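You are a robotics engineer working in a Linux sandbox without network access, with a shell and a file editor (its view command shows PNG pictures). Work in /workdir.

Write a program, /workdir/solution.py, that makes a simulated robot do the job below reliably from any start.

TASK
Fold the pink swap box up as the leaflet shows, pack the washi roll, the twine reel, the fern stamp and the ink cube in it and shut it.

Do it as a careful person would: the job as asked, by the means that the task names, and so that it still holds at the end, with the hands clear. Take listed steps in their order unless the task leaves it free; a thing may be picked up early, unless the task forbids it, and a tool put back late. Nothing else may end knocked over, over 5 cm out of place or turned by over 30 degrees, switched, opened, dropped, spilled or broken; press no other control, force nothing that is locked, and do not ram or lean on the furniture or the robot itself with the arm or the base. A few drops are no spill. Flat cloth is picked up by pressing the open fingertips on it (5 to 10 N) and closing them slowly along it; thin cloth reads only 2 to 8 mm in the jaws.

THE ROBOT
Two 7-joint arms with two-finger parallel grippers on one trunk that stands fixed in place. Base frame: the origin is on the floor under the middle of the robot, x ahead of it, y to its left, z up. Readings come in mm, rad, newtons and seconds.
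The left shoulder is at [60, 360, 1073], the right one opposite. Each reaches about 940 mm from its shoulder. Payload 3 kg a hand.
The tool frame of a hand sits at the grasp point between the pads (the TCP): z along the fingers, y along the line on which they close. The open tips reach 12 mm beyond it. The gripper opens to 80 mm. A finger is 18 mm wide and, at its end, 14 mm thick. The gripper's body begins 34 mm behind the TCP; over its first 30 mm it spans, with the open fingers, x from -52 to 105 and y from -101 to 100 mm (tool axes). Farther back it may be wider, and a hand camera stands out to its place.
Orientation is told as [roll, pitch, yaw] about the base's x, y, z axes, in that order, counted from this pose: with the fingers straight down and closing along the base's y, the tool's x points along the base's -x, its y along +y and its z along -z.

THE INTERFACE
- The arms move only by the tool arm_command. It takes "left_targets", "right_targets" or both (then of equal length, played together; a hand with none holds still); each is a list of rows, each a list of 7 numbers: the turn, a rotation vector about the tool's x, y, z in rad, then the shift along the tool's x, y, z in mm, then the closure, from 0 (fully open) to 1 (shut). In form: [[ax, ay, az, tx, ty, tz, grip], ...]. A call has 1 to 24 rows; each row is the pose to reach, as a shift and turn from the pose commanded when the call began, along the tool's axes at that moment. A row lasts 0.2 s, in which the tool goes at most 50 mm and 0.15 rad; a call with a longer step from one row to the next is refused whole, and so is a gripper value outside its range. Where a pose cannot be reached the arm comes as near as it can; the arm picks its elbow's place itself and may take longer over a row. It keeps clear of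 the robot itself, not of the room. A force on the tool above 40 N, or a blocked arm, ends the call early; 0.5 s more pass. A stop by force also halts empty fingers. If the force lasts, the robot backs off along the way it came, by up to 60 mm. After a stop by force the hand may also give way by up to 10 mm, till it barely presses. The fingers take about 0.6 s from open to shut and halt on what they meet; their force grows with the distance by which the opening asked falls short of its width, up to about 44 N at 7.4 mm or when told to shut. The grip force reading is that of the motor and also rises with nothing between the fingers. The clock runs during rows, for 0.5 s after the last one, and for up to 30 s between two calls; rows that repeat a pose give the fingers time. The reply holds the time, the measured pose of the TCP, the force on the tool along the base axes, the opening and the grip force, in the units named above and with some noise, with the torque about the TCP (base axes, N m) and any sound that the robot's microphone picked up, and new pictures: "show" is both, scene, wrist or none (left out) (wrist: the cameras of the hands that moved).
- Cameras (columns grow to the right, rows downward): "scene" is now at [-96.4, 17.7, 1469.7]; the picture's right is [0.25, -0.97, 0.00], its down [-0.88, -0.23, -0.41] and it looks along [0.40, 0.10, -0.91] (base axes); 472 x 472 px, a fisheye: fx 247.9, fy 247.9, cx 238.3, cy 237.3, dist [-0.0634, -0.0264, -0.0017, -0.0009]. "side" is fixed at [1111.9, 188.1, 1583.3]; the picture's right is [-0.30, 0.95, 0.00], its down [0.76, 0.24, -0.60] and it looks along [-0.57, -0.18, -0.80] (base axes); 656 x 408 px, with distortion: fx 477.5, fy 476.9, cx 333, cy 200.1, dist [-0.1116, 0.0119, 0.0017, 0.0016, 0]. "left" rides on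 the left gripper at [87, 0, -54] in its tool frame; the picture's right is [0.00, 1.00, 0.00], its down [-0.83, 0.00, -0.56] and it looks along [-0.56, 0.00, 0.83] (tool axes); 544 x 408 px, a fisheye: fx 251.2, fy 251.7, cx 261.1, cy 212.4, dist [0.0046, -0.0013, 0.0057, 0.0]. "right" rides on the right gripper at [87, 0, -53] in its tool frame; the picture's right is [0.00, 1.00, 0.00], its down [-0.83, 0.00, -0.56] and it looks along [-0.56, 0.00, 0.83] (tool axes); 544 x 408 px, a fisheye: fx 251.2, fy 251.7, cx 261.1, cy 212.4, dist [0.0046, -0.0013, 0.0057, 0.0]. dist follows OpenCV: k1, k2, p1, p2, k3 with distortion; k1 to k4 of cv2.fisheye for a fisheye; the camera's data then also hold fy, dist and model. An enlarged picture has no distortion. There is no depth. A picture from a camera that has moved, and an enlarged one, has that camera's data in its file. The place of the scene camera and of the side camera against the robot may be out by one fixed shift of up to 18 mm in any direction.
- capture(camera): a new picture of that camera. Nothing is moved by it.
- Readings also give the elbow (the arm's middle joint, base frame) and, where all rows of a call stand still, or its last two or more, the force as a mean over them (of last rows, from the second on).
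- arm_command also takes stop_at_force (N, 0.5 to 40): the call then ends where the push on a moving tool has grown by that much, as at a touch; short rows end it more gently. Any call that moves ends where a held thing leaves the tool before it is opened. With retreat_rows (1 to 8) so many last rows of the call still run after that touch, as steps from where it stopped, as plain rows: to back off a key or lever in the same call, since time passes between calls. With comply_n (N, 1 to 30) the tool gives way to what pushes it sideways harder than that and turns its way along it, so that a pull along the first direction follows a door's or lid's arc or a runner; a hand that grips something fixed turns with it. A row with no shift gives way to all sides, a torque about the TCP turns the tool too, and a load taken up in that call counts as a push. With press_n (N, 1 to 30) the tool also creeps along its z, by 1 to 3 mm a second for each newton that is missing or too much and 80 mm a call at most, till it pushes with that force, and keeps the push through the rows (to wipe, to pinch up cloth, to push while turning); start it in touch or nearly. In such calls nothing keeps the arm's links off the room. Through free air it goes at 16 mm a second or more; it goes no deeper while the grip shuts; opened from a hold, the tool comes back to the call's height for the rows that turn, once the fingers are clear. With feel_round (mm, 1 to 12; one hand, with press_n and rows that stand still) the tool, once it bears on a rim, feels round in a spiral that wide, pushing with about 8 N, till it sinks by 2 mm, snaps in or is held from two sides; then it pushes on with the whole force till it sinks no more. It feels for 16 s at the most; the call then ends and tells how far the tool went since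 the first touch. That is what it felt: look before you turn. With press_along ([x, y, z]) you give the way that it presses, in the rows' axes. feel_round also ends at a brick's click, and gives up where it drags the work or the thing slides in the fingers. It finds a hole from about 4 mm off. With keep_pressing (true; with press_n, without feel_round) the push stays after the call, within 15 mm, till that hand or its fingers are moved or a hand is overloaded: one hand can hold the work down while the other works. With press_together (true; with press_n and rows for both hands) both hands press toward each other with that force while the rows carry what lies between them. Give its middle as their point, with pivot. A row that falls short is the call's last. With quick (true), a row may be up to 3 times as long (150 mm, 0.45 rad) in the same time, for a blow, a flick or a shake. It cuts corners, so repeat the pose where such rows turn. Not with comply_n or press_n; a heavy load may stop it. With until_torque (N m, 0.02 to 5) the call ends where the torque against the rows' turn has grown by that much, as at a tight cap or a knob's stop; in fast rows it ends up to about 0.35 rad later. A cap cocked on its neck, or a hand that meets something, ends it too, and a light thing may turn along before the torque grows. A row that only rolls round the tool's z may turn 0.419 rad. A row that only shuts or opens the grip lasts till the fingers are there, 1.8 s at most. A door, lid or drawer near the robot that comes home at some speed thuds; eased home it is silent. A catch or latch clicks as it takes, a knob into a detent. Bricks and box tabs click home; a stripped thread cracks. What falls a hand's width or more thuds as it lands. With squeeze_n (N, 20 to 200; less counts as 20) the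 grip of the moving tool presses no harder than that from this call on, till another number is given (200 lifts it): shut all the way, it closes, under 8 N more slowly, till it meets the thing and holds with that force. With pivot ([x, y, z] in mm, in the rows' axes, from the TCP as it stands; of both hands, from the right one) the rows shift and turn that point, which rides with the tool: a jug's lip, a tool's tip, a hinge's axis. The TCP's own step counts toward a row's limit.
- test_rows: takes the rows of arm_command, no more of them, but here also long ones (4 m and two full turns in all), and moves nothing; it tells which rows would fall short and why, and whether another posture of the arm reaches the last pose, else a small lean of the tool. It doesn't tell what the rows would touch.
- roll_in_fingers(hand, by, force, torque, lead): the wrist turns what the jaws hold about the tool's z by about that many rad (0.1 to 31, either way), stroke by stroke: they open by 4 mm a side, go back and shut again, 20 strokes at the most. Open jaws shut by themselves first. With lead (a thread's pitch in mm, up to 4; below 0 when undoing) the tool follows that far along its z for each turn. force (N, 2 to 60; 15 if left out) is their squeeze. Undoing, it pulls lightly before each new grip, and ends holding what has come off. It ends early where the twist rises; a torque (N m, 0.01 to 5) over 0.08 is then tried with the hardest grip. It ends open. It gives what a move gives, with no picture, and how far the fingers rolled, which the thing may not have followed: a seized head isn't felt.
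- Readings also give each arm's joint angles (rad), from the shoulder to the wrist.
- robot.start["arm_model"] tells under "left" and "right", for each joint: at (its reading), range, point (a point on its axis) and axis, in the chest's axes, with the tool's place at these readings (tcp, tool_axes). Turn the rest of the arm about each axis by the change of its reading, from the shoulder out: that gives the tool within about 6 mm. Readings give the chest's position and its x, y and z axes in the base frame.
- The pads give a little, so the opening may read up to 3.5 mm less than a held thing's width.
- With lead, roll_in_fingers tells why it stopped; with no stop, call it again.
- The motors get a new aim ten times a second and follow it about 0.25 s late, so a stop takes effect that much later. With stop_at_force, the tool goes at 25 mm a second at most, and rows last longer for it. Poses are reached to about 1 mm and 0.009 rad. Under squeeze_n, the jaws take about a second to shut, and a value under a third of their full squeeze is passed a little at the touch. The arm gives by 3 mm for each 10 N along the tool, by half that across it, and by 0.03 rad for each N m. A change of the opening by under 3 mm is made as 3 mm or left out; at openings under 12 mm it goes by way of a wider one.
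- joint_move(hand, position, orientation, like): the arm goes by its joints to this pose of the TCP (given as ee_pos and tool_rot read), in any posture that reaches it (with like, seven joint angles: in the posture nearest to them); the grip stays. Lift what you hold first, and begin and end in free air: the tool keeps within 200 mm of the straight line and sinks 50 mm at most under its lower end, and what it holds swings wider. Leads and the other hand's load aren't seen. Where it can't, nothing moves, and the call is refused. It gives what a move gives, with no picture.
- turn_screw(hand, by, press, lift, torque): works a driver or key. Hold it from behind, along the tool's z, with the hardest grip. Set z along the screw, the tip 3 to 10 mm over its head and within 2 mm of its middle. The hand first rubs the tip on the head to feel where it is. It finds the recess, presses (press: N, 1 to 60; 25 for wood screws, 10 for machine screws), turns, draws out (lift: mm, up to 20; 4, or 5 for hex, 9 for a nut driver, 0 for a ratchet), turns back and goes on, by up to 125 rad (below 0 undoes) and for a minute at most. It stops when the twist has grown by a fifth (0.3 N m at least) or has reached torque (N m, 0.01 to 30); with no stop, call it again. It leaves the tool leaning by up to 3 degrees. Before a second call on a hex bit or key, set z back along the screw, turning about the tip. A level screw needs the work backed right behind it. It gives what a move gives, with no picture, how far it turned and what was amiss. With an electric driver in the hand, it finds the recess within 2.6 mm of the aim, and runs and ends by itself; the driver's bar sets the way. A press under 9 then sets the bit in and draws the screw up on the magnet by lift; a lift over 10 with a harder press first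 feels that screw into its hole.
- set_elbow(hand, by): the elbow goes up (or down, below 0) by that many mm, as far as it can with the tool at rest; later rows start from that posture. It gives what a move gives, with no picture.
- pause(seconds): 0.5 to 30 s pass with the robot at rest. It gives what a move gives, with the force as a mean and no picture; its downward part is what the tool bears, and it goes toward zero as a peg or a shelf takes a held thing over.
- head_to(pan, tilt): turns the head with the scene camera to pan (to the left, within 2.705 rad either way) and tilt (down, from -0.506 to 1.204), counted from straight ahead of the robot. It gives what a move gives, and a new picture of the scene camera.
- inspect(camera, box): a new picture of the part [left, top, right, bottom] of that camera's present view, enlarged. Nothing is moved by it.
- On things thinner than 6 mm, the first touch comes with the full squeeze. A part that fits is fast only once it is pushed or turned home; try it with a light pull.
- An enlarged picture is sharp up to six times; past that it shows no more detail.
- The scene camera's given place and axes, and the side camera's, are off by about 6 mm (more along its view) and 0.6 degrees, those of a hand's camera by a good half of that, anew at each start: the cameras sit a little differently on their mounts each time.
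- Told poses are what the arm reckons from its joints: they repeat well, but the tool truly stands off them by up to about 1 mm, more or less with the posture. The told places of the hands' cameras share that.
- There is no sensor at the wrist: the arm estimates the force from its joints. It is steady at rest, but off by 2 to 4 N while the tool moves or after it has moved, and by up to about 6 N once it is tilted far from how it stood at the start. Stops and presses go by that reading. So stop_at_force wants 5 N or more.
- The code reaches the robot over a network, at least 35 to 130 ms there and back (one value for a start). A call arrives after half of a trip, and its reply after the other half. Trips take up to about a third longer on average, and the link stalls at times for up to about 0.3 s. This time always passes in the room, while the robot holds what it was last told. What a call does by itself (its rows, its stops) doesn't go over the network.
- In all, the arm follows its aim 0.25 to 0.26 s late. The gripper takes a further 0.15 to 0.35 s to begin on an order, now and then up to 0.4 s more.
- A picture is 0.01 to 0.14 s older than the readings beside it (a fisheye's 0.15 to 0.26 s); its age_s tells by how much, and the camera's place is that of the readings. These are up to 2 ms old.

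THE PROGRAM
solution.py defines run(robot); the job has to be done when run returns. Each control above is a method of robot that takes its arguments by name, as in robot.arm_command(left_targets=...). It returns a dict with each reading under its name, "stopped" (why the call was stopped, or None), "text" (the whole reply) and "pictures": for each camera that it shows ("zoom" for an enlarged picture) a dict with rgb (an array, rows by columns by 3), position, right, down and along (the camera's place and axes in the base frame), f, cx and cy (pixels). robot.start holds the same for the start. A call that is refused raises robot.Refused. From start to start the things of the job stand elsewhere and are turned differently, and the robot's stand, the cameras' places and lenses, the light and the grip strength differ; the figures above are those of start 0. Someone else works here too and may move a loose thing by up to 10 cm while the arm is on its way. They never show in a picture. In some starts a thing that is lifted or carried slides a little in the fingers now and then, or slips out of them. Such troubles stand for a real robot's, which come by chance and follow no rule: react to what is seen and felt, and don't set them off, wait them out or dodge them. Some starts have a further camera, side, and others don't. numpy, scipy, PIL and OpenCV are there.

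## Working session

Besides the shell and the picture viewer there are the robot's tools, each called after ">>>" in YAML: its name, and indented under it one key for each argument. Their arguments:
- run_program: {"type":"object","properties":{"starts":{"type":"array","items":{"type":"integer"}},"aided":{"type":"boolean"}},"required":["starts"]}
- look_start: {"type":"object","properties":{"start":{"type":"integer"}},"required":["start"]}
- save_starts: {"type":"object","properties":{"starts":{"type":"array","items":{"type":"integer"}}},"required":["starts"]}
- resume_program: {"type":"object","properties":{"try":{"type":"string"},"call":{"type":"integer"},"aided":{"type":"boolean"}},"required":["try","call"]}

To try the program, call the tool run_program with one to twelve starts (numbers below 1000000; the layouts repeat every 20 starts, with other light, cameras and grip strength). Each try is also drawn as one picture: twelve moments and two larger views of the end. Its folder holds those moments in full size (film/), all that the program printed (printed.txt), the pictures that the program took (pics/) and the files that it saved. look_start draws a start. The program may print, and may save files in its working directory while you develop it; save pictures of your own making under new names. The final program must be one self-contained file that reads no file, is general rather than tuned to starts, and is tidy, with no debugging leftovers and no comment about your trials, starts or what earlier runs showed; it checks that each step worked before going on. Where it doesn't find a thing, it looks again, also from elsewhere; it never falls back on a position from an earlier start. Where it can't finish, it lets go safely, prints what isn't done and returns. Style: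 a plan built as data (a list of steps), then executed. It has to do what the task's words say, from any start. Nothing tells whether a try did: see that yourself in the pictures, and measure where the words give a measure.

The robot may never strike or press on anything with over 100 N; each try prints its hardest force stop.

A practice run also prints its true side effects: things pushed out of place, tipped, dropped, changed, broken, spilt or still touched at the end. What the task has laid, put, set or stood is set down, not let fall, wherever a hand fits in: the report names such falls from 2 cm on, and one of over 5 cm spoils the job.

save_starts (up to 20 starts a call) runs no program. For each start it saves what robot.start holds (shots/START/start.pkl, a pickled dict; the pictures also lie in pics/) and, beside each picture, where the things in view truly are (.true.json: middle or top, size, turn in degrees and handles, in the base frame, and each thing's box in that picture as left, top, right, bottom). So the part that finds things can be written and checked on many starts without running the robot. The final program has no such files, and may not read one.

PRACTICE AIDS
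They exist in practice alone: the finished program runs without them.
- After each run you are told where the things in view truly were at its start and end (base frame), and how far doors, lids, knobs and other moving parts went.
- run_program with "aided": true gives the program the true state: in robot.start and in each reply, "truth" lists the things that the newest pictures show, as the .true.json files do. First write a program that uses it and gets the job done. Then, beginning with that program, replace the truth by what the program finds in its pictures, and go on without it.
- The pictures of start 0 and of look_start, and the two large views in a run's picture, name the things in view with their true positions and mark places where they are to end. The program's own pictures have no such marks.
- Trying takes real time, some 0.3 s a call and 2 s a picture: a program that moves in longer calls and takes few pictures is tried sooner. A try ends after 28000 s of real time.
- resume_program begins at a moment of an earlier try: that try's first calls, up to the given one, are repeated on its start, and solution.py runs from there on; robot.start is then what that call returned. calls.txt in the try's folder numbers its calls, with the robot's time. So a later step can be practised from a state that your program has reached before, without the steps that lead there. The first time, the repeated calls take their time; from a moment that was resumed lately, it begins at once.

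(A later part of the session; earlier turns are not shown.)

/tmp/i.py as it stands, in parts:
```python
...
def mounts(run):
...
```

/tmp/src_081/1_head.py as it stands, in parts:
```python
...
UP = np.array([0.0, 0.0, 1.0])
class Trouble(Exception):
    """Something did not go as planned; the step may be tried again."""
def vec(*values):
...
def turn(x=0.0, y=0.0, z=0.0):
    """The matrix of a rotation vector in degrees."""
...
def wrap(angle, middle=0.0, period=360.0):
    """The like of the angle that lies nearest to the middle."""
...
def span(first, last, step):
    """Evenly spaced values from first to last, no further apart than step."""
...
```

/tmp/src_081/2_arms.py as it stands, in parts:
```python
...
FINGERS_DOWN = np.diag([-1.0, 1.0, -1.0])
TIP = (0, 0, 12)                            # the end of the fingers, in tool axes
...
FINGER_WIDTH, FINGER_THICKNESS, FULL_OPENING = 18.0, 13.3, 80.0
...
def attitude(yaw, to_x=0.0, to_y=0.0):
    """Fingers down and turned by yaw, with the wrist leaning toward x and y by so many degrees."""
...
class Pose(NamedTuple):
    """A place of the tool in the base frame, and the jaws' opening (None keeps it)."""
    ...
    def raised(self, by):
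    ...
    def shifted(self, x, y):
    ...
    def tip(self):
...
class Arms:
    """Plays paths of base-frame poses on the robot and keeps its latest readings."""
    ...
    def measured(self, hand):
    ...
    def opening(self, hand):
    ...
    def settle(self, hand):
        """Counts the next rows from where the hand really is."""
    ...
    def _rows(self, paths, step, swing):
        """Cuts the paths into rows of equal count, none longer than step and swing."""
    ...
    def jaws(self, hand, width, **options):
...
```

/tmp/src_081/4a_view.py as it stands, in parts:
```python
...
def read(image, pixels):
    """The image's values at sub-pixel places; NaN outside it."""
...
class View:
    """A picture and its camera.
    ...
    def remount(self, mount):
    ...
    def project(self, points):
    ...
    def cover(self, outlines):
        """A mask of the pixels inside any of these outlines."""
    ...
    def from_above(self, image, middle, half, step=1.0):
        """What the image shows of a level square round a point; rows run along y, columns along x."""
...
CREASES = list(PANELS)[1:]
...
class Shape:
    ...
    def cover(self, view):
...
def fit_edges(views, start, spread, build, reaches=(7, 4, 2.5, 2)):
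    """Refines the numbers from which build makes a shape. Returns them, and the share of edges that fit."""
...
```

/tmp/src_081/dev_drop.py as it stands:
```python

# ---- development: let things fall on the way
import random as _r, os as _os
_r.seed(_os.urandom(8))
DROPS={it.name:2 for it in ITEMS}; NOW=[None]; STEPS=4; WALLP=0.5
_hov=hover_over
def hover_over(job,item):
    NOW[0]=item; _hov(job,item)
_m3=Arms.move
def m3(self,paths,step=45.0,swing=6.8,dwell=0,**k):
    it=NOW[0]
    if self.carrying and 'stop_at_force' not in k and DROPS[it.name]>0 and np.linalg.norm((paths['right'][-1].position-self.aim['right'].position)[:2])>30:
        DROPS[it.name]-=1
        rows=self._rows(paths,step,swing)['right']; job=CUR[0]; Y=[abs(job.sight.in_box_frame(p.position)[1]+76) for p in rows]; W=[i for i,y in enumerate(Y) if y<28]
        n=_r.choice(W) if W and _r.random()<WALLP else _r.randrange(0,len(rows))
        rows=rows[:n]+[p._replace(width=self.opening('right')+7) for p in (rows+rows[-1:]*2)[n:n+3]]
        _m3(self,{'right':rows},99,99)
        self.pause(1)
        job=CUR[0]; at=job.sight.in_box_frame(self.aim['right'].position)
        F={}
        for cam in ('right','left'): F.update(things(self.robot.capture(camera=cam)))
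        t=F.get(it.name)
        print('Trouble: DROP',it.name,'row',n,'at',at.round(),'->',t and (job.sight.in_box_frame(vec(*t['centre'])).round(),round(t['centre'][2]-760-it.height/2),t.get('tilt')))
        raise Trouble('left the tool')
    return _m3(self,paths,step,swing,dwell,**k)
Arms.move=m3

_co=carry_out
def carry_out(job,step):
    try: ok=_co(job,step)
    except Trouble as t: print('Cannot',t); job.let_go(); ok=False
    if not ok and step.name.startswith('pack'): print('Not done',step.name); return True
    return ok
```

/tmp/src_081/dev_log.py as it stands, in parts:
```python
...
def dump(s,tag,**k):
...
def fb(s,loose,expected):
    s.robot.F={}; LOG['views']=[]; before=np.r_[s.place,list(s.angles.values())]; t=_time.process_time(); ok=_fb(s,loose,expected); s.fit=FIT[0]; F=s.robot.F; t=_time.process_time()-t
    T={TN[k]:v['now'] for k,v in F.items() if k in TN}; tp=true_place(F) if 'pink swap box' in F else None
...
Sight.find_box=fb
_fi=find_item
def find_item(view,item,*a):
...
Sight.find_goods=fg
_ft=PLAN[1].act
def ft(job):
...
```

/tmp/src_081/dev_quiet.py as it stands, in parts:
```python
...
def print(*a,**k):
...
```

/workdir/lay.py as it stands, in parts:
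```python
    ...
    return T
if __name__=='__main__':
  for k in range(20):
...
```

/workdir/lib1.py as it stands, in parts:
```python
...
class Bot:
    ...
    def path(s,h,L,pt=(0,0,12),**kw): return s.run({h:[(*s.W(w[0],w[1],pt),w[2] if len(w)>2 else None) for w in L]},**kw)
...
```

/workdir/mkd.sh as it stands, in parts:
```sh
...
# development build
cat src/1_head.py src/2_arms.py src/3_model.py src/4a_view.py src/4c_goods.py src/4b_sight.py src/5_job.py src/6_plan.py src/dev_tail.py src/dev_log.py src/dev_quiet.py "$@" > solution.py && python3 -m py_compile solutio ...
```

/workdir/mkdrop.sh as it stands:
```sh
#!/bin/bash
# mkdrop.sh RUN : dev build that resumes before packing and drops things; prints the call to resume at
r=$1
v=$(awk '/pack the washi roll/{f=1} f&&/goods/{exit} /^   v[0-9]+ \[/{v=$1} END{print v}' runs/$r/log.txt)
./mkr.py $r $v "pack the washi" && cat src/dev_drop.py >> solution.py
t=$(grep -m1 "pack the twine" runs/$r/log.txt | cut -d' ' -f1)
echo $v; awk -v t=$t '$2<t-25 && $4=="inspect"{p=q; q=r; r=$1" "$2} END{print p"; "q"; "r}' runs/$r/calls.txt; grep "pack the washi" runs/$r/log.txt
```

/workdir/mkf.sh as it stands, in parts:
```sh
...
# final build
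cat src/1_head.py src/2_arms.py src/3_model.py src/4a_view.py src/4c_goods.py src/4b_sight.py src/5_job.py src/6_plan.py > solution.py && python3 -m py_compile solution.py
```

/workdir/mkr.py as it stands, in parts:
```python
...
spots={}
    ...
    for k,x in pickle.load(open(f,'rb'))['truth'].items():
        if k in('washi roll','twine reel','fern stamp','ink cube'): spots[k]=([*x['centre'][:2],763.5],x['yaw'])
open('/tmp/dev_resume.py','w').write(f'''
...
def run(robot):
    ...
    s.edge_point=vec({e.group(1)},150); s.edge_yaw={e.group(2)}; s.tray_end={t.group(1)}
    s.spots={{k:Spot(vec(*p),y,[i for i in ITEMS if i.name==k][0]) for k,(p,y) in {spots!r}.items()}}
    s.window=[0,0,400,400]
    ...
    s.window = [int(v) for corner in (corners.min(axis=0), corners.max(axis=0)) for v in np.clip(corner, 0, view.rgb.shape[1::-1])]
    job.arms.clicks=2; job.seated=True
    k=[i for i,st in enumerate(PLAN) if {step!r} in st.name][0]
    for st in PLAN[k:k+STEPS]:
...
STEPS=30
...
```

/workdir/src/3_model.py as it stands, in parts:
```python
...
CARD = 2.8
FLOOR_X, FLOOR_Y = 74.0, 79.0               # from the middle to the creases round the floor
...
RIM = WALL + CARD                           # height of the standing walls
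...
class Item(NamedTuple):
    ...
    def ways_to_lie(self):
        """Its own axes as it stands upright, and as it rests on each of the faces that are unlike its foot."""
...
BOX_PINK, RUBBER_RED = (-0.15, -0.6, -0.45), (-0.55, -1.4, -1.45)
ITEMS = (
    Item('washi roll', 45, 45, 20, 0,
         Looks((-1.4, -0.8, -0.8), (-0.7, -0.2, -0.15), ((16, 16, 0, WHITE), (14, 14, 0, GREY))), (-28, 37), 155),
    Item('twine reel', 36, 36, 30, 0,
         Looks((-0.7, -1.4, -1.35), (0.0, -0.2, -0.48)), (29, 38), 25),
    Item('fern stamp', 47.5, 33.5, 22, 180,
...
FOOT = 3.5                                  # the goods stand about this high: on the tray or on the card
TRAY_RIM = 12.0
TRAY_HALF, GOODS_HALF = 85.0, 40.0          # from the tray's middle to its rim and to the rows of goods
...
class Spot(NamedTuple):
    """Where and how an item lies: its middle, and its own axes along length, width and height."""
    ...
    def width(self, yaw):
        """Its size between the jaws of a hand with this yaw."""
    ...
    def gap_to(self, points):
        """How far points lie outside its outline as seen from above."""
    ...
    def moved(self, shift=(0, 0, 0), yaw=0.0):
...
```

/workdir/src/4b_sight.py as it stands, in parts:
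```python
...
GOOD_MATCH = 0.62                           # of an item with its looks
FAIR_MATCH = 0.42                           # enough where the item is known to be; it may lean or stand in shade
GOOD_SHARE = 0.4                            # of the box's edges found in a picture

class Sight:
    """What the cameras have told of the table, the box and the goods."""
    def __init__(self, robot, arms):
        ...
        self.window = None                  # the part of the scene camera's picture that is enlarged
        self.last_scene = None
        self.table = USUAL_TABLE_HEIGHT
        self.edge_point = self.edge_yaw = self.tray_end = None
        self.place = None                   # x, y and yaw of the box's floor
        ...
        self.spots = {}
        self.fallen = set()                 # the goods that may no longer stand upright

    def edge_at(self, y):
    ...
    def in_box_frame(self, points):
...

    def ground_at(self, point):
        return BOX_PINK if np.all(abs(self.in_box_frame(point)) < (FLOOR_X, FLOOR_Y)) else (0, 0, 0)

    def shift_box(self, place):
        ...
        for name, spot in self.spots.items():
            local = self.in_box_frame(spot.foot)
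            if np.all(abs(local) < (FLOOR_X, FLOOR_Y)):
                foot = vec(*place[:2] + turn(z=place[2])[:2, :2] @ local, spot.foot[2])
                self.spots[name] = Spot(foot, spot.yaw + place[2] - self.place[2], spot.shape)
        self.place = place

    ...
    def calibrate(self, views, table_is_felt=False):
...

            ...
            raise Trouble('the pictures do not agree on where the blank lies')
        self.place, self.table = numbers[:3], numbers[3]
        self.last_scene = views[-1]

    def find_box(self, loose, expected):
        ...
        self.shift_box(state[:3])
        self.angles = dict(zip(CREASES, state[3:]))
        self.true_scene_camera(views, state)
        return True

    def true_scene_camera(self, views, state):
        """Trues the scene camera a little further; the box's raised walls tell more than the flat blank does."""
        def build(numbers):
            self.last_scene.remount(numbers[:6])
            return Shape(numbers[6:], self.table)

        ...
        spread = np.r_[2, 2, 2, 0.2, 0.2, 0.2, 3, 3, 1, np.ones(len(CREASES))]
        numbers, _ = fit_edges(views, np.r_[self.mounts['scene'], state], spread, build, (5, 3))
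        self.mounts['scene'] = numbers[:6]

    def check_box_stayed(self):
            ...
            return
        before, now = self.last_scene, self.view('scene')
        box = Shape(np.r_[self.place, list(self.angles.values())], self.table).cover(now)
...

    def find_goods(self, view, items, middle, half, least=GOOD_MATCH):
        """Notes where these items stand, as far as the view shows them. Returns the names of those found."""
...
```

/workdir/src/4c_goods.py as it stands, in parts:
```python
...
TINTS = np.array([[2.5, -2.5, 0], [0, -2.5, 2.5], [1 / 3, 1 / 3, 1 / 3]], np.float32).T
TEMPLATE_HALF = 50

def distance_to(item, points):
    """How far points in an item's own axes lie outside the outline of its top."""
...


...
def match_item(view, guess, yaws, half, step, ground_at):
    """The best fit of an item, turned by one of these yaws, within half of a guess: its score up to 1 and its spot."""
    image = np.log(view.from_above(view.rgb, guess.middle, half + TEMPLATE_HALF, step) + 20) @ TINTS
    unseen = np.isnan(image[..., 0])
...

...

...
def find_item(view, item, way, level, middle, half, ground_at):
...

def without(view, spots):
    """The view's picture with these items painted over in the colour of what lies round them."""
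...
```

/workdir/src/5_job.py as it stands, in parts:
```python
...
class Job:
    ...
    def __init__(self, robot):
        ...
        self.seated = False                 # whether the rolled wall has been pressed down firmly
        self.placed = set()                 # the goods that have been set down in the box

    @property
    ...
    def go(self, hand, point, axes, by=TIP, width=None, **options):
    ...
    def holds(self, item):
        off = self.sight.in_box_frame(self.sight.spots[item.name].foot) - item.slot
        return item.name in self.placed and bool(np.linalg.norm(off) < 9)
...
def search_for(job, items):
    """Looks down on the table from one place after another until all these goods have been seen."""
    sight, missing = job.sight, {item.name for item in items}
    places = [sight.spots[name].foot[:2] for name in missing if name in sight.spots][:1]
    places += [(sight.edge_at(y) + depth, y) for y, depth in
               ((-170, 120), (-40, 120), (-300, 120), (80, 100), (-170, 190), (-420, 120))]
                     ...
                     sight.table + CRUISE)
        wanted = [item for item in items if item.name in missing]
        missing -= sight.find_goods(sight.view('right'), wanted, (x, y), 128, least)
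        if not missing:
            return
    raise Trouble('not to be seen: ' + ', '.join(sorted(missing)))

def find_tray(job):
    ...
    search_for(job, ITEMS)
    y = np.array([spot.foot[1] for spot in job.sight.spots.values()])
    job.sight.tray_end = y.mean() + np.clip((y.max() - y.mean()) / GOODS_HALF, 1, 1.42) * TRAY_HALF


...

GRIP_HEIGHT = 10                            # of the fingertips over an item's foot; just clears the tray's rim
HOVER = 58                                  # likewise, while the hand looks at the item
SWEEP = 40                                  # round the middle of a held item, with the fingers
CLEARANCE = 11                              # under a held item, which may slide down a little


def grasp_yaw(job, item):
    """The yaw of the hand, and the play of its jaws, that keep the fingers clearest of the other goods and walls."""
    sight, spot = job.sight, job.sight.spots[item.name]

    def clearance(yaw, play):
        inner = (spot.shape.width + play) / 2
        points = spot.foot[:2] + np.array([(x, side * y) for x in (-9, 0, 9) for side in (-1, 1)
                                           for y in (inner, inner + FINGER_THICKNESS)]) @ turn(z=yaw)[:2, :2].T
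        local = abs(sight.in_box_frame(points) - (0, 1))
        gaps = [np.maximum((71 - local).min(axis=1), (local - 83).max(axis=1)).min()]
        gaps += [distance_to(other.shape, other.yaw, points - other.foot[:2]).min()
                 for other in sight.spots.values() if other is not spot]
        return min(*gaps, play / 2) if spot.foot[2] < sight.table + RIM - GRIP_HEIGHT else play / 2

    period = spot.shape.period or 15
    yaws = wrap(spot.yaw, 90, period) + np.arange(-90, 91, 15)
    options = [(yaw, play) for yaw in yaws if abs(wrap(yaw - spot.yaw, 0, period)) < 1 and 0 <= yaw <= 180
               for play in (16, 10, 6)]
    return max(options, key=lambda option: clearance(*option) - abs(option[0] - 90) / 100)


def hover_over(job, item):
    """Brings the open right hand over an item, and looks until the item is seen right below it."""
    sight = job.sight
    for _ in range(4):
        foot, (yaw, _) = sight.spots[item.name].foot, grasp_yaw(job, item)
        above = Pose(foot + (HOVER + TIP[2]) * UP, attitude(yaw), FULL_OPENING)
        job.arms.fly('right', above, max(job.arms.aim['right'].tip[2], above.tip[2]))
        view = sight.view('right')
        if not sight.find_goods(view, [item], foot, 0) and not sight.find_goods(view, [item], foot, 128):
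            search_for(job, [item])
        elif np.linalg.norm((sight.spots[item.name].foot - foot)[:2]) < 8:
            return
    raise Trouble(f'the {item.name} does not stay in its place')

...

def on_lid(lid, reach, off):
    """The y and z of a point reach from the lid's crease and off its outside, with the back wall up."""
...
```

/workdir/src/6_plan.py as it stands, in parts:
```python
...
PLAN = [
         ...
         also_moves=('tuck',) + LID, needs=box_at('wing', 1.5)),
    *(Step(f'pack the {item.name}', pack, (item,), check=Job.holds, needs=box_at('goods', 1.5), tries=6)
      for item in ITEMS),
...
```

```bash
cd /workdir; python3 - <<'EOF'
p='src/4c_goods.py'; s=open(p).read()
i=s.index('def without(view, spots):')
s=s[:i]+'''def paint_over(view, spot):
    """Takes an item out of a view by giving it the colour of what lies round it."""
    points = spot.middle + 1.25 * spot.hull
    inside = view.cover([points[cv2.convexHull(view.project(points).astype(np.float32), returnPoints=False)[:, 0]]])
    ring = (cv2.dilate(inside, np.ones((15, 15))) > inside) & ~view.hidden
    if ring.any():
        view.rgb[(inside > 0) & ~view.hidden] = np.median(view.rgb[ring], axis=0)


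def find_change(before, after, table, middle):
    """How clearly something has turned up between two sets of views, up to 1, and the middle of that thing."""
    half, step, best = 260, 2, (0.0, None)
    for level in table + span(12, 66, 3):
        middle = vec(*middle[:2], level)
        was, now = (np.array([tints_from_above(view, middle, half, step) for view in views])
                    for views in (before, after))
        change = np.nan_to_num(np.clip(np.linalg.norm(now - was, axis=3) / 0.3 - 0.7, 0, 1)).mean(axis=0)
        _, value, _, place = cv2.minMaxLoc(cv2.GaussianBlur(change, (0, 0), 14 / step))
        if value > best[0]:
            best = value, middle + vec(*vec(*place) * step - half, 0)
    return best

'''
s=s.replace('''def distance_to(item, points):''','''def tints_from_above(view, middle, half, step):
    return np.log(view.from_above(view.rgb, middle, half, step) + 20) @ TINTS


def distance_to(item, points):''')
s=s.replace("image = np.log(view.from_above(view.rgb, guess.middle, half + TEMPLATE_HALF, step) + 20) @ TINTS","image = tints_from_above(view, guess.middle, half + TEMPLATE_HALF, step)")
open(p,'w').write(s)

p='src/4b_sight.py'; s=open(p).read()
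def rep(a,b):
    global s
    assert s.count(a)==1,(a,s.count(a)); s=s.replace(a,b)
rep("GOOD_SHARE = 0.4 ","CLEAR_CHANGE = 0.25                         # of the pictures where an item has turned up\nGOOD_SHARE = 0.4 ")
rep("        self.last_scene = None\n","        self.views = []                     # of the last look; the scene camera's is the last one\n        self.background = []                # earlier views, without the item that is being packed\n")
rep("self.edge_point = self.edge_yaw = self.tray_end = None","self.edge_point = self.edge_yaw = self.tray_middle = self.tray_end = None")
rep("        self.fallen = set()                 # the goods that may no longer stand upright\n","")
rep('''    def ground_at(self, point):
        return BOX_PINK if np.all(abs(self.in_box_frame(point)) < (FLOOR_X, FLOOR_Y)) else (0, 0, 0)
''','''    def is_in_box(self, point):
        return np.all(abs(self.in_box_frame(point)) < (FLOOR_X, FLOOR_Y))

    def ground_at(self, point):
        return BOX_PINK if self.is_in_box(point) else (0, 0, 0)
''')
rep('''            local = self.in_box_frame(spot.foot)
            if np.all(abs(local) < (FLOOR_X, FLOOR_Y)):
                foot = vec(*place[:2] + turn(z=place[2])[:2, :2] @ local, spot.foot[2])
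                self.spots[name] = Spot(foot, spot.yaw + place[2] - self.place[2], spot.shape)
''','''            if self.is_in_box(spot.middle):
                middle = place[:2] + turn(z=place[2])[:2, :2] @ self.in_box_frame(spot.middle)
                self.spots[name] = spot.moved(vec(*middle - spot.middle[:2], 0), place[2] - self.place[2])
''')
rep('''        self.place, self.table = numbers[:3], numbers[3]
        self.last_scene = views[-1]
''','''        self.place, self.table, self.views = numbers[:3], numbers[3], views
''')
rep('''        self.angles = dict(zip(CREASES, state[3:]))
        self.true_scene_camera(views, state)
''','''        self.angles, self.views = dict(zip(CREASES, state[3:])), views
        self.true_scene_camera(state)
''')
rep("def true_scene_camera(self, views, state):","def true_scene_camera(self, state):")
rep("self.last_scene.remount(numbers[:6])","self.views[-1].remount(numbers[:6])")
rep("        self.last_scene = views[-1]\n        spread","        spread")
rep("fit_edges(views, np.r_[self.mounts['scene'], state]","fit_edges(self.views, np.r_[self.mounts['scene'], state]")
rep("before, now = self.last_scene, self.view('scene')","before, now = self.views[-1], self.view('scene')")
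i=s.index('    def find_goods(')
s=s[:i]+'''    def fits(self, view, item, middle, half):
        """The scores and spots of an item round a point; once it has lost its footing, in any way that it can lie."""
        upright = item.name not in self.spots or self.spots[item.name].is_upright
        return [find_item(view, item, way, self.table + FOOT, middle, half, self.ground_at)
                for way in item.ways_to_lie()[:1 if upright else None]]

    def note(self, fits, least):
        """Notes the best of these fits, if it is good enough. Returns whether it is."""
        score, spot = max(fits, key=lambda fit: fit[0], default=(0, None))
        if score > least:
            self.spots[spot.item.name] = spot
        return score > least

    def find(self, view, item, middle, half, least=GOOD_MATCH):
        """Looks for an item round a point, apart from the other goods. Returns whether it is found."""
        others = [spot for spot in self.spots.values() if spot.item is not item]
        return self.note([(score, spot) for score, spot in self.fits(view, item, middle, half)
                          if all(other.gap_to(spot.middle[:2]) > 5 for other in others)], least)

    def confirm(self, view, item):
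        """Looks for an item where it is thought to be. Returns whether it is seen to lie flat there."""
        last = self.spots[item.name]
        return self.note([(score, spot) for score, spot in self.fits(view, item, last.middle, 0)
                          if np.linalg.norm(spot.middle - last.middle) < 12],
                         GOOD_MATCH if last.axes is None else FAIR_MATCH)

    def watch(self, item):
        """Keeps the views of the last look, without the item, to trace it by if it should get lost."""
        self.background = self.views
        for view in self.background:
            paint_over(view, self.spots[item.name])

    def trace(self, item):
        """Looks for the watched item where the views of the last look have changed. Returns whether it is found."""
        self.background[-1].remount(self.mounts['scene'])
        score, middle = find_change(self.background, self.views, self.table, self.spots[item.name].middle)
        return self.note([(score, Spot(item, middle))], CLEAR_CHANGE)

'''
open(p,'w').write(s)

p='src/5_job.py'; s=open(p).read()
rep("        self.placed = set()                 # the goods that have been set down in the box\n",
    "        self.home = None                    # where the item that is being packed stood on the tray\n        self.placed = set()                 # the goods that have been set down in the box\n")
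rep("self.sight.spots[item.name].foot) - item.slot","self.sight.spots[item.name].middle) - item.slot")
rep('''    sight, missing = job.sight, {item.name for item in items}
    places = [sight.spots[name].foot[:2] for name in missing if name in sight.spots][:1]
''','''    sight, missing = job.sight, items
    places = [sight.spots[item.name].middle[:2] for item in items if item.name in sight.spots][:1]
''')
rep('''        wanted = [item for item in items if item.name in missing]
        missing -= sight.find_goods(sight.view('right'), wanted, (x, y), 128, least)
''','''        view = sight.view('right')
        missing = [item for item in missing if not sight.find(view, item, (x, y), 128, least)]
''')
rep("', '.join(sorted(missing))","', '.join(item.name for item in missing)")
rep('''    y = np.array([spot.foot[1] for spot in job.sight.spots.values()])
    job.sight.tray_end = y.mean() + np.clip((y.max() - y.mean()) / GOODS_HALF, 1, 1.42) * TRAY_HALF
''','''    middles = np.array([spot.middle for spot in job.sight.spots.values()])
    job.sight.tray_middle = middle = middles.mean(axis=0)
    job.sight.tray_end = middle[1] + np.clip((middles[:, 1].max() - middle[1]) / GOODS_HALF, 1, 1.42) * TRAY_HALF
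''')
i=s.index('GRIP_HEIGHT = 10 '); j=s.index('def on_lid(')
s=s[:i]+'''GRIP_HEIGHT = 10                            # of the fingertips over an item's foot; just clears the tray's rim
HOVER = 48                                  # over the grip, while the hand looks at the item
SWEEP = 40                                  # round the middle of a held item, with the fingers
CLEARANCE = 11                              # under a held item, which may slide down a little
HEADROOM = 40                               # under the shut lid


def hang(spot):
    """How far an item reaches below the fingertips at most. One that leans is gripped just under its middle."""
    return spot.height / 2 - 6 if spot.axes is None else GRIP_HEIGHT


def best_hold(job, spot):
    """The pose of the open jaws round an item that keeps the fingers clearest of the walls and the other goods."""
    sight = job.sight
    tips = max(spot.middle[2] - spot.height / 2 + hang(spot), sight.table + FOOT + GRIP_HEIGHT)
    others = [other for other in sight.spots.values()
              if other.item is not spot.item and other.middle[2] + other.height / 2 > tips - 2]

    def hold(yaw, play, aside):
        place = spot.middle + turn(z=yaw)[:, 0] * aside
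        return Pose(vec(*place[:2], tips + TIP[2]), attitude(yaw), spot.width(yaw) + play)

    def worth(yaw, play, aside):
        pose = hold(yaw, play, aside)
        across = np.linspace(-1, 1, 13) * (pose.width / 2 + FINGER_THICKNESS)
        points = pose.position[:2] + np.array(list(product((-9, 0, 9), across))) @ turn(z=yaw)[:2, :2].T
        local = abs(sight.in_box_frame(points) - (0, 1))
        gaps = [play / 2] + [other.gap_to(points).min() for other in others]
        if tips < sight.table + RIM + 2:
            gaps.append(np.maximum((71 - local).min(axis=1), (local - 83).max(axis=1)).min())
        return min(gaps) - abs(aside) / 2 - spot.width(yaw) / 3 - abs(yaw - 90) / 100

    square_on = [yaw for yaw in span(0, 180, 1.5)
                 if spot.width(yaw) < min(spot.width(yaw - 1.5), spot.width(yaw + 1.5)) + 0.1]
    options = product(square_on, (16, 10, 6), (-6, 0, 6) if spot.axes is None else (0,))
    return hold(*max(options, key=lambda option: worth(*option)))


def hover_over(job, item):
    """Brings the open right hand over an item, and looks until the item is seen right below it."""
    sight = job.sight
    for _ in range(4):
        spot = sight.spots[item.name]
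        above = best_hold(job, spot).raised(HOVER)._replace(width=FULL_OPENING)
        job.arms.fly('right', above, max(job.arms.aim['right'].tip[2], above.tip[2]))
        view = sight.view('right')
        if sight.confirm(view, item) or spot.axes is None:
            return sight.spots[item.name]
        if not sight.find(view, item, spot.middle, 128):
            search_for(job, [item])
    raise Trouble(f'the {item.name} does not stay in its place')


def pick_up(job, spot):
    """Closes the jaws on an item that lies below the hand. Returns the hand's pose."""
    arms, hold = job.arms, best_hold(job, spot)
    arms.go('right', hold.raised(HOVER), dwell=3)
    if not arms.go('right', hold, stop_at_force=8):
        raise Trouble(f'the fingers met something beside the {spot.item.name}')
    arms.jaws('right', 0, squeeze_n=20)
    least = spot.item.height if spot.axes is None else spot.width(hold.yaw)
    if not least - 5 < arms.opening('right') < spot.width(hold.yaw) + 8:
        raise Trouble(f'the {spot.item.name} is not in the jaws')
    arms.carrying = True
    return hold._replace(width=None)


def carry(job, spot, goal):
    """Takes the held item over a pose, no higher than what lies below asks for, so that a slip does little harm."""
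    sight = job.sight
    first, last = (vec(*pose.position[:2], pose.yaw) for pose in (job.arms.aim['right'], goal))
    stops = np.linspace(first, last, int(np.linalg.norm((last - first)[:2]) / 20) + 2)
    to_wall = abs((abs(sight.in_box_frame(stops)) - (FLOOR_X, FLOOR_Y)).max(axis=1))
    below = sight.table + np.where(to_wall < SWEEP, RIM, TRAY_RIM)
    for other in sight.spots.values():
        if other.item is not spot.item:
            near = other.gap_to(stops[:, :2]) < SWEEP
            below[near] = np.maximum(below[near], other.middle[2] + other.height / 2)
    heights = maximum_filter1d(below, 3) + CLEARANCE + hang(spot) + TIP[2]
    job.arms.go('right', *(Pose(vec(x, y, z), attitude(yaw)) for (x, y, yaw), z in zip(stops, heights)),
                step=25, dwell=1)
    job.arms.settle('right')


def set_down(job, spot, pose):
    """Carries the held item to a pose, lowers it until it stands and lets go of it there."""
    arms = job.arms
    carry(job, spot, pose)
    job.before_touching()
    arms.go('right', pose.raised(4 - hang(spot)), stop_at_force=6)
    if arms.measured('right').position[2] > pose.position[2] + 14:
        raise Trouble(f'the {spot.item.name} met something on its way down')
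    arms.carrying = False
    arms.jaws('right', min(arms.opening('right') + (20 if spot.axes is None else 7), FULL_OPENING))
    arms.go('right', pose.raised(HOVER), step=15, squeeze_n=200)


def move_item(job, spot, place, yaw=None):
    """Picks an item up and sets it down at a place, or back where it was if something is in the way."""
    hold = pick_up(job, spot)
    yaw = hold.yaw if yaw is None else wrap(yaw, hold.yaw if spot.item.period else 100, 180)
    try:
        set_down(job, spot, Pose(vec(*place[:2], job.sight.table + CARD + hang(spot) + TIP[2]), attitude(yaw)))
    except Trouble as trouble:
        job.untouched = False
        if 'left the tool' in str(trouble):
            job.arms.carrying = False
            job.sight.spots[spot.item.name] = Spot(spot.item, job.arms.measured('right').position)
        else:
            set_down(job, spot, hold)
        raise
    middle = vec(*place[:2], job.sight.table + FOOT + spot.height / 2)
    job.sight.spots[spot.item.name] = spot.moved(middle - spot.middle, yaw - hold.yaw)


def topple(job, spot):
    """Tips an item that stands on its edge over toward the middle of the tray."""
    way = spot.axes[:2, 2] * np.sign(spot.axes[:, 2] @ (job.sight.tray_middle - spot.middle))
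    yaw = wrap(np.degrees(np.arctan2(way[1], way[0])) + 90, 90, 180)
    top = Pose(spot.middle + (spot.height / 2 - 8 + TIP[2]) * UP, attitude(yaw), 0)
    behind = top.shifted(*-33 * way)
    job.arms.go('right', behind.raised(25), dwell=3)
    if not job.arms.go('right', behind, stop_at_force=8):
        raise Trouble(f'the fingers met something beside the {spot.item.name}')
    job.arms.go('right', top.shifted(*4 * way), step=4, dwell=2)


def pack(job, item):
    """Sets an item down in its corner of the box. One that leans or stands on edge is laid flat on the tray first."""
    sight = job.sight
    job.placed.discard(item.name)
    if not job.attempt:
        sight.watch(item)
    elif not sight.trace(item):
        search_for(job, [item])
    spot = hover_over(job, item)
    if not job.attempt:
        sight.watch(item)
        job.home = spot.middle
    if spot.height < HEADROOM:
        move_item(job, spot, job.pose((*item.slot, 0), FINGERS_DOWN).position, item.slot_yaw + sight.place[2])
        job.arms.jaws('right', FULL_OPENING)
        if sight.confirm(sight.view('right'), item):
            job.placed.add(item.name)
    elif spot.axes is None or np.linalg.norm(spot.middle - job.home) > 45:
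        move_item(job, spot, job.home)
    else:
        topple(job, spot)


'''+s[j:]
open(p,'w').write(s)
p='src/6_plan.py'; s=open(p).read()
rep("needs=box_at('goods', 1.5), tries=6)","needs=box_at('goods', 1.5), tries=8)")
open(p,'w').write(s)
EOF
cat src/1_head.py src/2_arms.py src/3_model.py src/4a_view.py src/4c_goods.py src/4b_sight.py src/5_job.py src/6_plan.py > /tmp/try.py; python3 -m pyflakes /tmp/try.py 2>&1 | head; python3 -c "
import sys; sys.path.insert(0,'/tmp'); __import__('try')"; awk 'length>120' /tmp/try.py; ls runs/06[5-9]*/v*goods.pkl runs/070*/v*goods.pkl | wc -l; grep -h " goods " runs/070_start1012/log.txt | head -20
```

```text
python3.13: No module named pyflakes
91ls: cannot access 'runs/070*/v*goods.pkl': No such file or directory
grep: runs/070_start1012/log.txt: No such file or directory
```

```bash
cd /workdir; ls -d runs/*/ | while read d; do n=$(ls $d | grep -c goods.pkl); [ $n -gt 0 ] && echo -n "$d:$n "; done; echo; cat > /tmp/eu.py <<'EOF'
import sys
exec(open('/workdir/vl.py').read())
OLD={}
exec(compile(''.join(open('/tmp/src_081/'+f).read() for f in('1_head.py','2_arms.py','3_model.py','4a_view.py','4c_goods.py')),'old','exec'),OLD)
def ground(place):
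    return lambda p: BOX_PINK if np.all(abs((p[:2]-place[:2])@turn(z=place[2])[:2,:2])<(FLOOR_X,FLOOR_Y)) else (0,0,0)
rows=[]
for f in sorted(glob.glob('/workdir/runs/06[0-9]*/v*goods.pkl')):
    d=pickle.load(open(f,'rb'))
    if not d['views']: continue
    v=View(*d['views'][-1]); 
    for it,old in zip(ITEMS,OLD['ITEMS']):
        t=d['truth'].get(it.name)
        if not t or t.get('tilt') or np.linalg.norm(vec(*t['centre'][:2])-d['middle'][:2])>(d['half']+10): continue
        c=vec(*t['centre']); g=ground(d['place'])
        s,sp=find_item(v,it,np.eye(3),d['table']+FOOT,d['middle'],d['half'],g)
        s0,sp0=OLD['find_item'](v,old,d['table']+FOOT,d['middle'],d['half'],g)
        yaw=np.degrees(np.arctan2(sp.axes[1,0],sp.axes[0,0]))
        rows.append((it.name,'far' if d['half'] else 'box' if g(c)!=(0,0,0) else 'tray',s,s0,np.linalg.norm((sp.middle-c)[:2]),np.linalg.norm((sp0.foot-c)[:2]),abs(wrap(yaw-t['yaw'],0,it.period)) if it.period else 0,abs(wrap(sp0.yaw-t['yaw'],0,it.period)) if it.period else 0))
np.set_printoptions(precision=2)
for it in ITEMS:
    for k in('far','tray','box'):
        r=np.array([x[2:] for x in rows if x[:2]==(it.name,k)])
        if len(r): print(it.name,k,len(r),'score min',r[:,:2].min(0),'med',np.median(r[:,:2],0),'err max',r[:,2:].max(0),'mean',r[:,2:].mean(0))
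EOF
time python3 /tmp/eu.py
```

```text
runs/055_start124/:1 runs/056_start123/:11 runs/056_start126/:1 runs/056_start135/:1 runs/056_start144/:1 runs/057_start113/:1 runs/057_start126/:1 runs/057_start135/:9 runs/057_start144/:13 runs/058_start121/:9 runs/058_start130/:1 runs/058_start133/:9 runs/058_start146/:9 runs/059_start122/:9 runs/059_start134/:1 runs/059_start150/:9 runs/059_start166/:1 runs/060_start125/:13 runs/060_start127/:9 runs/060_start134/:11 runs/060_start166/:9 runs/065_start128/:9 runs/065_start129/:1 runs/065_start131/:1 runs/068_start132/:9 runs/068_start136/:10 runs/068_start137/:12 runs/068_start138/:13 runs/068_start139/:9 runs/068_start140/:9 runs/068_start149/:9 runs/068_start151/:9 runs/074_start140/:165 runs/075_start140/:19 runs/076_start140/:202 runs/077_start140/:23 runs/080_start1007/:9 runs/080_start108268/:9 runs/080_start42642/:9 
washi roll far 16 score min [0.85 0.85] med [0.91 0.91] err max [2.99 2.99 0.   0.  ] mean [1.59 1.56 0.   0.  ]
washi roll tray 13 score min [0.82 0.82] med [0.9 0.9] err max [3.38 3.38 0.   0.  ] mean [1.56 1.56 0.   0.  ]
washi roll box 13 score min [0.83 0.83] med [0.84 0.84] err max [2.03 2.03 0.   0.  ] mean [1.15 1.1  0.   0.  ]
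twine reel far 16 score min [0.84 0.84] med [0.88 0.88] err max [3.35 3.35 0.   0.  ] mean [1.58 1.65 0.   0.  ]
twine reel tray 14 score min [0.84 0.84] med [0.86 0.86] err max [2.71 2.99 0.   0.  ] mean [1.67 1.68 0.   0.  ]
twine reel box 13 score min [0.7 0.7] med [0.71 0.71] err max [3.03 3.53 0.   0.  ] mean [2.17 2.17 0.   0.  ]
fern stamp far 18 score min [0.48 0.48] med [0.85 0.85] err max [122.95 122.95  41.    41.  ] mean [8.26 8.22 3.08 3.17]
fern stamp tray 14 score min [0.78 0.77] med [0.81 0.81] err max [2.69 2.69 2.   2.  ] mean [1.36 1.37 0.86 0.86]
fern stamp box 13 score min [0.67 0.67] med [0.75 0.75] err max [2.95 3.36 1.5  1.5 ] mean [1.57 1.6  0.23 0.23]
ink cube far 18 score min [0.78 0.78] med [0.84 0.84] err max [2.64 2.64 1.   2.  ] mean [1.45 1.45 0.58 0.67]
ink cube tray 14 score min [0.79 0.79] med [0.84 0.84] err max [3.35 3.35 1.5  1.  ] mean [1.66 1.68 0.57 0.5 ]
ink cube box 13 score min [0.66 0.66] med [0.7  0.69] err max [3.26 3.26 1.5  1.5 ] mean [1.51 1.51 0.54 0.38]
real	2m40.380s
user	2m37.712s
sys	0m2.423s
```

```bash
cd /workdir; python3 - <<'EOF'
p='src/dev_log.py'; s=open(p).read()
i=s.index('_fi=find_item'); j=s.index('_ft=PLAN[1].act')
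s=s[:i]+'''_fits=Sight.fits
def fits(s,view,item,middle,half):
    r=_fits(s,view,item,middle,half); t=s.robot.F.get(item.name); F=s.robot.F
    print(f'   v{LOG["n"]+1} goods {item.name[:5]}',half,*[f'{sc:.2f}'+(f' {sp.middle-t["centre"]}' if t else '') for sc,sp in r],f'tilt {t.get("tilt")}' if t else 'unseen')
    V=LOG['views'][-1:]; dump(s,'goods',middle=middle,half=half,item=item.name); s.robot.F=F; return r
Sight.fits=fits
_fc=find_change; LASTF={}
def find_change(before,after,table,middle):
    r=_fc(before,after,table,middle); LOG['change']=r; return r
_tr=Sight.trace
def tr(s,item):
    m=s.spots[item.name].middle; t0=_time.process_time(); ok=_tr(s,item); sc,mid=LOG['change']; t=LASTF.get(item.name)
    print(f'   v{LOG["n"]+1} trace {item.name[:5]} {sc:.2f}',t and (mid-t['centre'],'at',s.in_box_frame(vec(*t['centre'])),round(t['centre'][2]-s.table),'tilt',t.get('tilt')),f'{_time.process_time()-t0:.1f}s')
    dump(s,'trace',before=[v.args for v in s.background],after=[v.args for v in s.views],erased=[(x.middle,x.axes) for x in LOG['erased']],middle=m,item=item.name,t=t)
    return ok
Sight.trace=tr
_w=Sight.watch
def w(s,item):
    if s.background is not s.views: LOG['erased']=[]
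    LOG['erased'].append(s.spots[item.name]); _w(s,item)
Sight.watch=w
'''+s[j:]
s=s.replace("s.fit=FIT[0]; F=s.robot.F;","s.fit=FIT[0]; F=s.robot.F; LASTF.clear(); LASTF.update(F);")
open(p,'w').write(s)
p='mkr.py'; s=open(p).read()
s=s.replace("spots[k]=([*x['centre'][:2],763.5],x['yaw'])","spots[k]=(x['centre'],x['yaw'])")
s=s.replace("s.spots={{k:Spot(vec(*p),y,[i for i in ITEMS if i.name==k][0]) for k,(p,y) in {spots!r}.items()}}",
 "s.spots={{k:Spot([i for i in ITEMS if i.name==k][0],vec(*p),turn(z=y)) for k,(p,y) in {spots!r}.items()}}; s.tray_middle=np.mean([x.middle for x in s.spots.values()],axis=0)")
s=s.replace("    job.arms.clicks=2; job.seated=True\n","    job.arms.clicks=2; job.seated=True; job.look((),{{}})\n")
open(p,'w').write(s)
open('src/dev_drop.py','w').write('''
# ---- development: let things fall on the way
import random as _r, os as _os
_r.seed(_os.urandom(8))
DROPS={it.name:2 for it in ITEMS}; NOW=[None]; STEPS=4; WALLP=0.85
_carry0=carry
def carry(job,spot,goal):
    NOW[0]=spot.item if spot.height<HEADROOM and spot.is_upright else None
    try: _carry0(job,spot,goal)
    finally: NOW[0]=None
_m3=Arms.move
def m3(self,paths,step=45.0,swing=6.8,dwell=0,**k):
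    it=NOW[0]
    if it and DROPS[it.name]>0 and not CUR[0].sight.is_in_box(self.aim['right'].position):
        DROPS[it.name]-=1
        rows=self._rows(paths,step,swing)['right']; job=CUR[0]; Y=[job.sight.in_box_frame(p.position)[1]+76 for p in rows]; W=[i for i,y in enumerate(Y) if -30<y<22]
        n=_r.choice(W) if W and _r.random()<WALLP else _r.randrange(1,len(rows))
        still=_r.random()<0.5
        if still: rows=rows[:n+1]+[rows[n]._replace(width=self.opening('right')+7)]*3
        else: n=max(n-2,1); rows=rows[:n]+[p._replace(width=self.opening('right')+7) for p in (rows+rows[-1:]*2)[n:n+3]]
        _m3(self,{'right':rows},99,99)
        print('   DROP',it.name,'still' if still else 'moving','at',job.sight.in_box_frame(self.aim['right'].position).round())
        raise Trouble('left the tool')
    return _m3(self,paths,step,swing,dwell,**k)
Arms.move=m3
_mi=move_item
def move_item(job,spot,place,yaw=None):
    h=best_hold(job,spot); print('   move',spot.item.name,'ball' if spot.axes is None else 'h%.0f'%spot.height,'home' if yaw is None else 'slot','yaw %.0f w %.0f'%(h.yaw,h.width),job.sight.in_box_frame(h.position)); _mi(job,spot,place,yaw)
_tp=topple
def topple(job,spot): print('   topple'); _tp(job,spot)
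''')
EOF
./mkdrop.sh 068_start140
```

```text
v20
446 769.0; 449 777.0; 460 791.8
769 pack the washi roll
```

>>> resume_program:
  try: "068_start140"
  call: 446
  aided: true

```text
start 140: the program ran to its end; ended at 967 s after 150 calls; force stops 0; side effects: none; picture: runs/082_start140/film.png
truly, at the start (base frame, mm): pink swap box middle [646.0, 144.0, 761.0], turned -1.0 degrees; washi roll middle [679.0, -223.0, 774.0], turned -100.0 degrees; pink swap box inside top [646.0, 146.0, 763.0], turned -1.0 degrees; twine reel middle [665.0, -301.0, 779.0], turned -100.0 degrees; fern stamp middle [601.0, -209.0, 775.0], turned -96.0 degrees; ink cube middle [587.0, -287.0, 774.0], turned -105.0 degrees; box leaflet middle [855.0, 217.0, 883.0], turned -89.0 degrees; pink swap box right side middle [742.0, 143.0, 761.0], turned to 0.0 degrees (shut 90.0, open 0.0); pink swap box back wall middle [647.0, 245.0, 761.0], turned to -0.0 degrees (shut 90.0, open 0.0); pink swap box right back ear middle [743.0, 243.0, 761.0], turned to 0.0 degrees (shut 90.0, open 0.0); pink swap box left side middle [551.0, 145.0, 761.0], turned to 0.0 degrees (shut 90.0, open 0.0); pink swap box front wall middle [645.0, 43.0, 761.0], turned to -0.0 degrees (shut 90.0, open 0.0); pink swap box left back ear middle [552.0, 245.0, 761.0], turned to 0.0 degrees (shut 90.0, open 0.0); pink swap box right front ear middle [741.0, 40.0, 761.0], turned to -0.0 degrees (shut 90.0, open 0.0); pink swap box wall top middle [645.0, 19.0, 761.0], turned to 0.0 degrees (shut 90.0, open 0.0); pink swap box left front ear middle [550.0, 42.0, 761.0], turned to -0.0 degrees (shut 90.0, open 0.0)
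truly, at the end (base frame, mm): pink swap box middle [582.0, 60.0, 761.0], turned 0.0 degrees; washi roll middle [678.0, -229.0, 786.0], turned 0.0 degrees; pink swap box inside top [582.0, 62.0, 763.0], turned 0.0 degrees; twine reel middle [668.0, -301.0, 779.0], turned -100.0 degrees; fern stamp middle [603.0, -208.0, 775.0], turned -96.0 degrees; ink cube middle [589.0, -287.0, 774.0], turned -105.0 degrees; pink swap box lid flap middle [582.0, 321.0, 821.0], turned to 90.1 degrees (shut 90.0, open 0.0); pink swap box lid middle [582.0, 254.0, 786.0], turned to 6.5 degrees (shut 90.0, open 0.0); pink swap box right lid wing middle [661.0, 253.0, 800.0], turned to 55.7 degrees (shut 90.0, open 0.0); pink swap box left lid wing middle [504.0, 253.0, 800.0], turned to 56.7 degrees (shut 90.0, open 0.0); pink swap box wall top middle [582.0, -16.0, 805.0], turned to 86.0 degrees (shut 90.0, open 0.0); pink swap box front wall middle [582.0, -19.0, 783.0], turned to 89.3 degrees (shut 90.0, open 0.0); pink swap box inner wall middle [582.0, -12.0, 784.0], turned to 93.1 degrees (shut 90.0, open 0.0); pink swap box left front ear middle [535.0, -16.0, 783.0], turned to 89.5 degrees (shut 90.0, open 0.0); pink swap box right front ear middle [629.0, -16.0, 783.0], turned to 89.5 degrees (shut 90.0, open 0.0); pink swap box back wall middle [582.0, 161.0, 765.0], turned to 8.1 degrees (shut 90.0, open 0.0)
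truly, parts that move: pink swap box right side turns from 90 (shut) to 0 (open) degrees: 0 at the start, 0 to 140.8 on the way, 89.1 at the end; pink swap box back wall turns from 90 (shut) to 0 (open) degrees: -0 at the start, -1 to 8.1 on the way, 8.1 at the end; pink swap box right back ear turns from 90 (shut) to 0 (open) degrees: 0 at the start, -13.5 to 151 on the way, 88.3 at the end; pink swap box left side turns from 90 (shut) to 0 (open) degrees: 0 at the start, 0 to 139.5 on the way, 89.1 at the end; pink swap box front wall turns from 90 (shut) to 0 (open) degrees: -0 at the start, -0 to 90.8 on the way, 89.3 at the end; pink swap box left back ear turns from 90 (shut) to 0 (open) degrees: 0 at the start, -10.7 to 152.1 on the way, 88.9 at the end; pink swap box right front ear turns from 90 (shut) to 0 (open) degrees: -0 at the start, -13.5 to 150.5 on the way, 89.5 at the end; pink swap box wall top turns from 90 (shut) to 0 (open) degrees: 0 at the start, 0 to 97.7 on the way, 86 at the end
Trouble in "pack the washi roll": left the tool
Trouble in "pack the washi roll": left the tool
Not done pack the washi roll
```

```bash
cd /workdir; cat runs/082_start140/log.txt | cut -c1-200
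```

```text
   v1 [542.1  67.5  -1.4] [ 0.1  0.5 -0.6] fit 0.89 1s 
772 pack the washi roll
772 slide the box into place
   v2 [581.4  60.8  -0.3] [-0.6  0.8 -0.3] fit 0.91 2s back_wall=9(8) lid=5(6)
   v3 goods washi 0 0.89 [-1.   0.5 -0.3] tilt 0
   move washi roll h20 slot yaw 90 w 61 [  97.9 -282.9]
   DROP washi roll still at [ 21. -87.]
Trouble in "pack the washi roll": left the tool
   v4 [581.7  60.6  -0.3] [-0.3  0.6 -0.3] fit 0.91 1s 
   v5 trace washi 0.59 (array([-4.8, -2. , 11.2]), 'at', array([  21.9, -129.5]), 10, 'tilt', 180) 0.6s
   v6 goods washi 0 0.86 [-1.8 -3.   3.7] 0.49 [  4.2 -12.   16.2] tilt 180
   move washi roll h20 slot yaw 90 w 61 [  20.2 -132.6]
   DROP washi roll still at [  4. -76.]
Trouble in "pack the washi roll": left the tool
   v7 [581.7  60.8  -0.3] [-0.3  0.8 -0.3] fit 0.92 1s 
   v8 trace washi 0.73 (array([-2.1,  3.4, 10.2]), 'at', array([  1.6, -55.8]), 26, 'tilt', 90) 0.6s
   v9 goods washi 0 0.34 [  2.4  38.4 -12.3] 0.72 [-1.1  0.9  0.2] tilt 90
   move washi roll h45 home yaw 90 w 61 [  0.5 -54.8]
   v10 [581.2  60.8  -0.3] [-0.8  0.8 -0.3] fit 0.93 1s 
   v11 trace washi 0.29 (array([  3. ,   6.5, -13.8]), 'at', array([  95.3, -283.3]), 26, 'tilt', 90) 0.6s
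   v12 goods washi 0 0.40 [ -6.5  46.5 -12.3] 0.79 [-1.5 -1.   0.2] tilt 90
   move washi roll ball home yaw 90 w 65 [  98.3 -276.8]
   v13 [581.5  60.6  -0.3] [-0.5  0.6 -0.3] fit 0.92 1s 
   v14 trace washi 0.30 (array([ -1. ,   7.5, -14.8]), 'at', array([  97. , -290.2]), 27, 'tilt', 90) 0.6s
   v15 goods washi 0 0.38 [ -4.5  48.5 -13.3] 0.78 [-1.5  1.5 -0.8] tilt 90
   move washi roll ball home yaw 90 w 65 [  95.9 -282.7]
   v16 [581.3  60.8  -0.3] [-0.7  0.8 -0.3] fit 0.91 1s 
   v17 trace washi 0.30 (array([ -2. ,   7.5, -13.8]), 'at', array([  98.4, -290.2]), 26, 'tilt', 90) 0.6s
   v18 goods washi 0 0.39 [ -4.   48.  -12.3] 0.79 [-1.5  0.   0.2] tilt 90
   move washi roll ball home yaw 90 w 65 [  96.3 -282.7]
   v19 [581.6  60.6  -0.3] [-0.4  0.6 -0.3] fit 0.92 1s 
   v20 trace washi 0.29 (array([  0. ,   6.5, -13.8]), 'at', array([  97.8, -291.1]), 26, 'tilt', 90) 0.6s
   v21 goods washi 0 0.40 [ -5.5  47.5 -12.3] 0.78 [-1.5  0.   0.2] tilt 90
   move washi roll ball home yaw 90 w 65 [  97.8 -284.6]
   v22 [581.3  60.5  -0.3] [-0.7  0.5 -0.3] fit 0.93 1s 
   v23 trace washi 0.28 (array([  0. ,   6.5, -13.8]), 'at', array([  98.3, -288.9]), 26, 'tilt', 90) 0.6s
   v24 goods washi 0 0.39 [ -5.   47.5 -12.3] 0.79 [-1.5  0.5  0.2] tilt 90
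   move washi roll ball home yaw 90 w 65 [  98.3 -282.4]
   v25 [581.2  60.8  -0.3] [-0.8  0.8 -0.3] fit 0.93 1s 
Not done pack the washi roll
```

```bash
cd /workdir; cat > /tmp/et.py <<'EOF'
import sys
exec(open('/workdir/vl.py').read())
I={i.name:i for i in ITEMS}
def case(f):
    d=pickle.load(open(f,'rb')); B=[View(*a) for a in d['before']]; A=[View(*a) for a in d['after']]
    for v in B:
        for m,ax in d['erased']: paint_over(v,Spot(I[d['item']],m,ax))
    for v in (B[-1],A[-1]): v.remount(d['mounts']['scene'])
    return d,B,A
if __name__=='__main__':
    ims=[]
    for f in sys.argv[1:]:
        d,B,A=case(glob.glob(f'/workdir/runs/{f.split("/")[0]}*/v{int(f.split("/")[1]):02d}_trace.pkl')[0]); c=vec(*d['t']['centre'])
        for b,a in zip(B,A):
            ims.append(np.nan_to_num(a.from_above(a.rgb,c,80,1)).astype(np.uint8))
            ch=np.nan_to_num(np.linalg.norm(tints_from_above(a,c,80,1)-tints_from_above(b,c,80,1),axis=2),nan=0.15)
            ims.append(np.repeat(np.clip(ch*255,0,255).astype(np.uint8)[...,None],3,2))
    for im in ims: cv2.drawMarker(im,(80,80),(0,255,0),cv2.MARKER_CROSS,9)
    sheet([np.ascontiguousarray(np.rot90(im[::-1],1)) for im in ims],6)
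EOF
python3 /tmp/et.py 082/5 082/8 082/11
```

```text
(no output)
```

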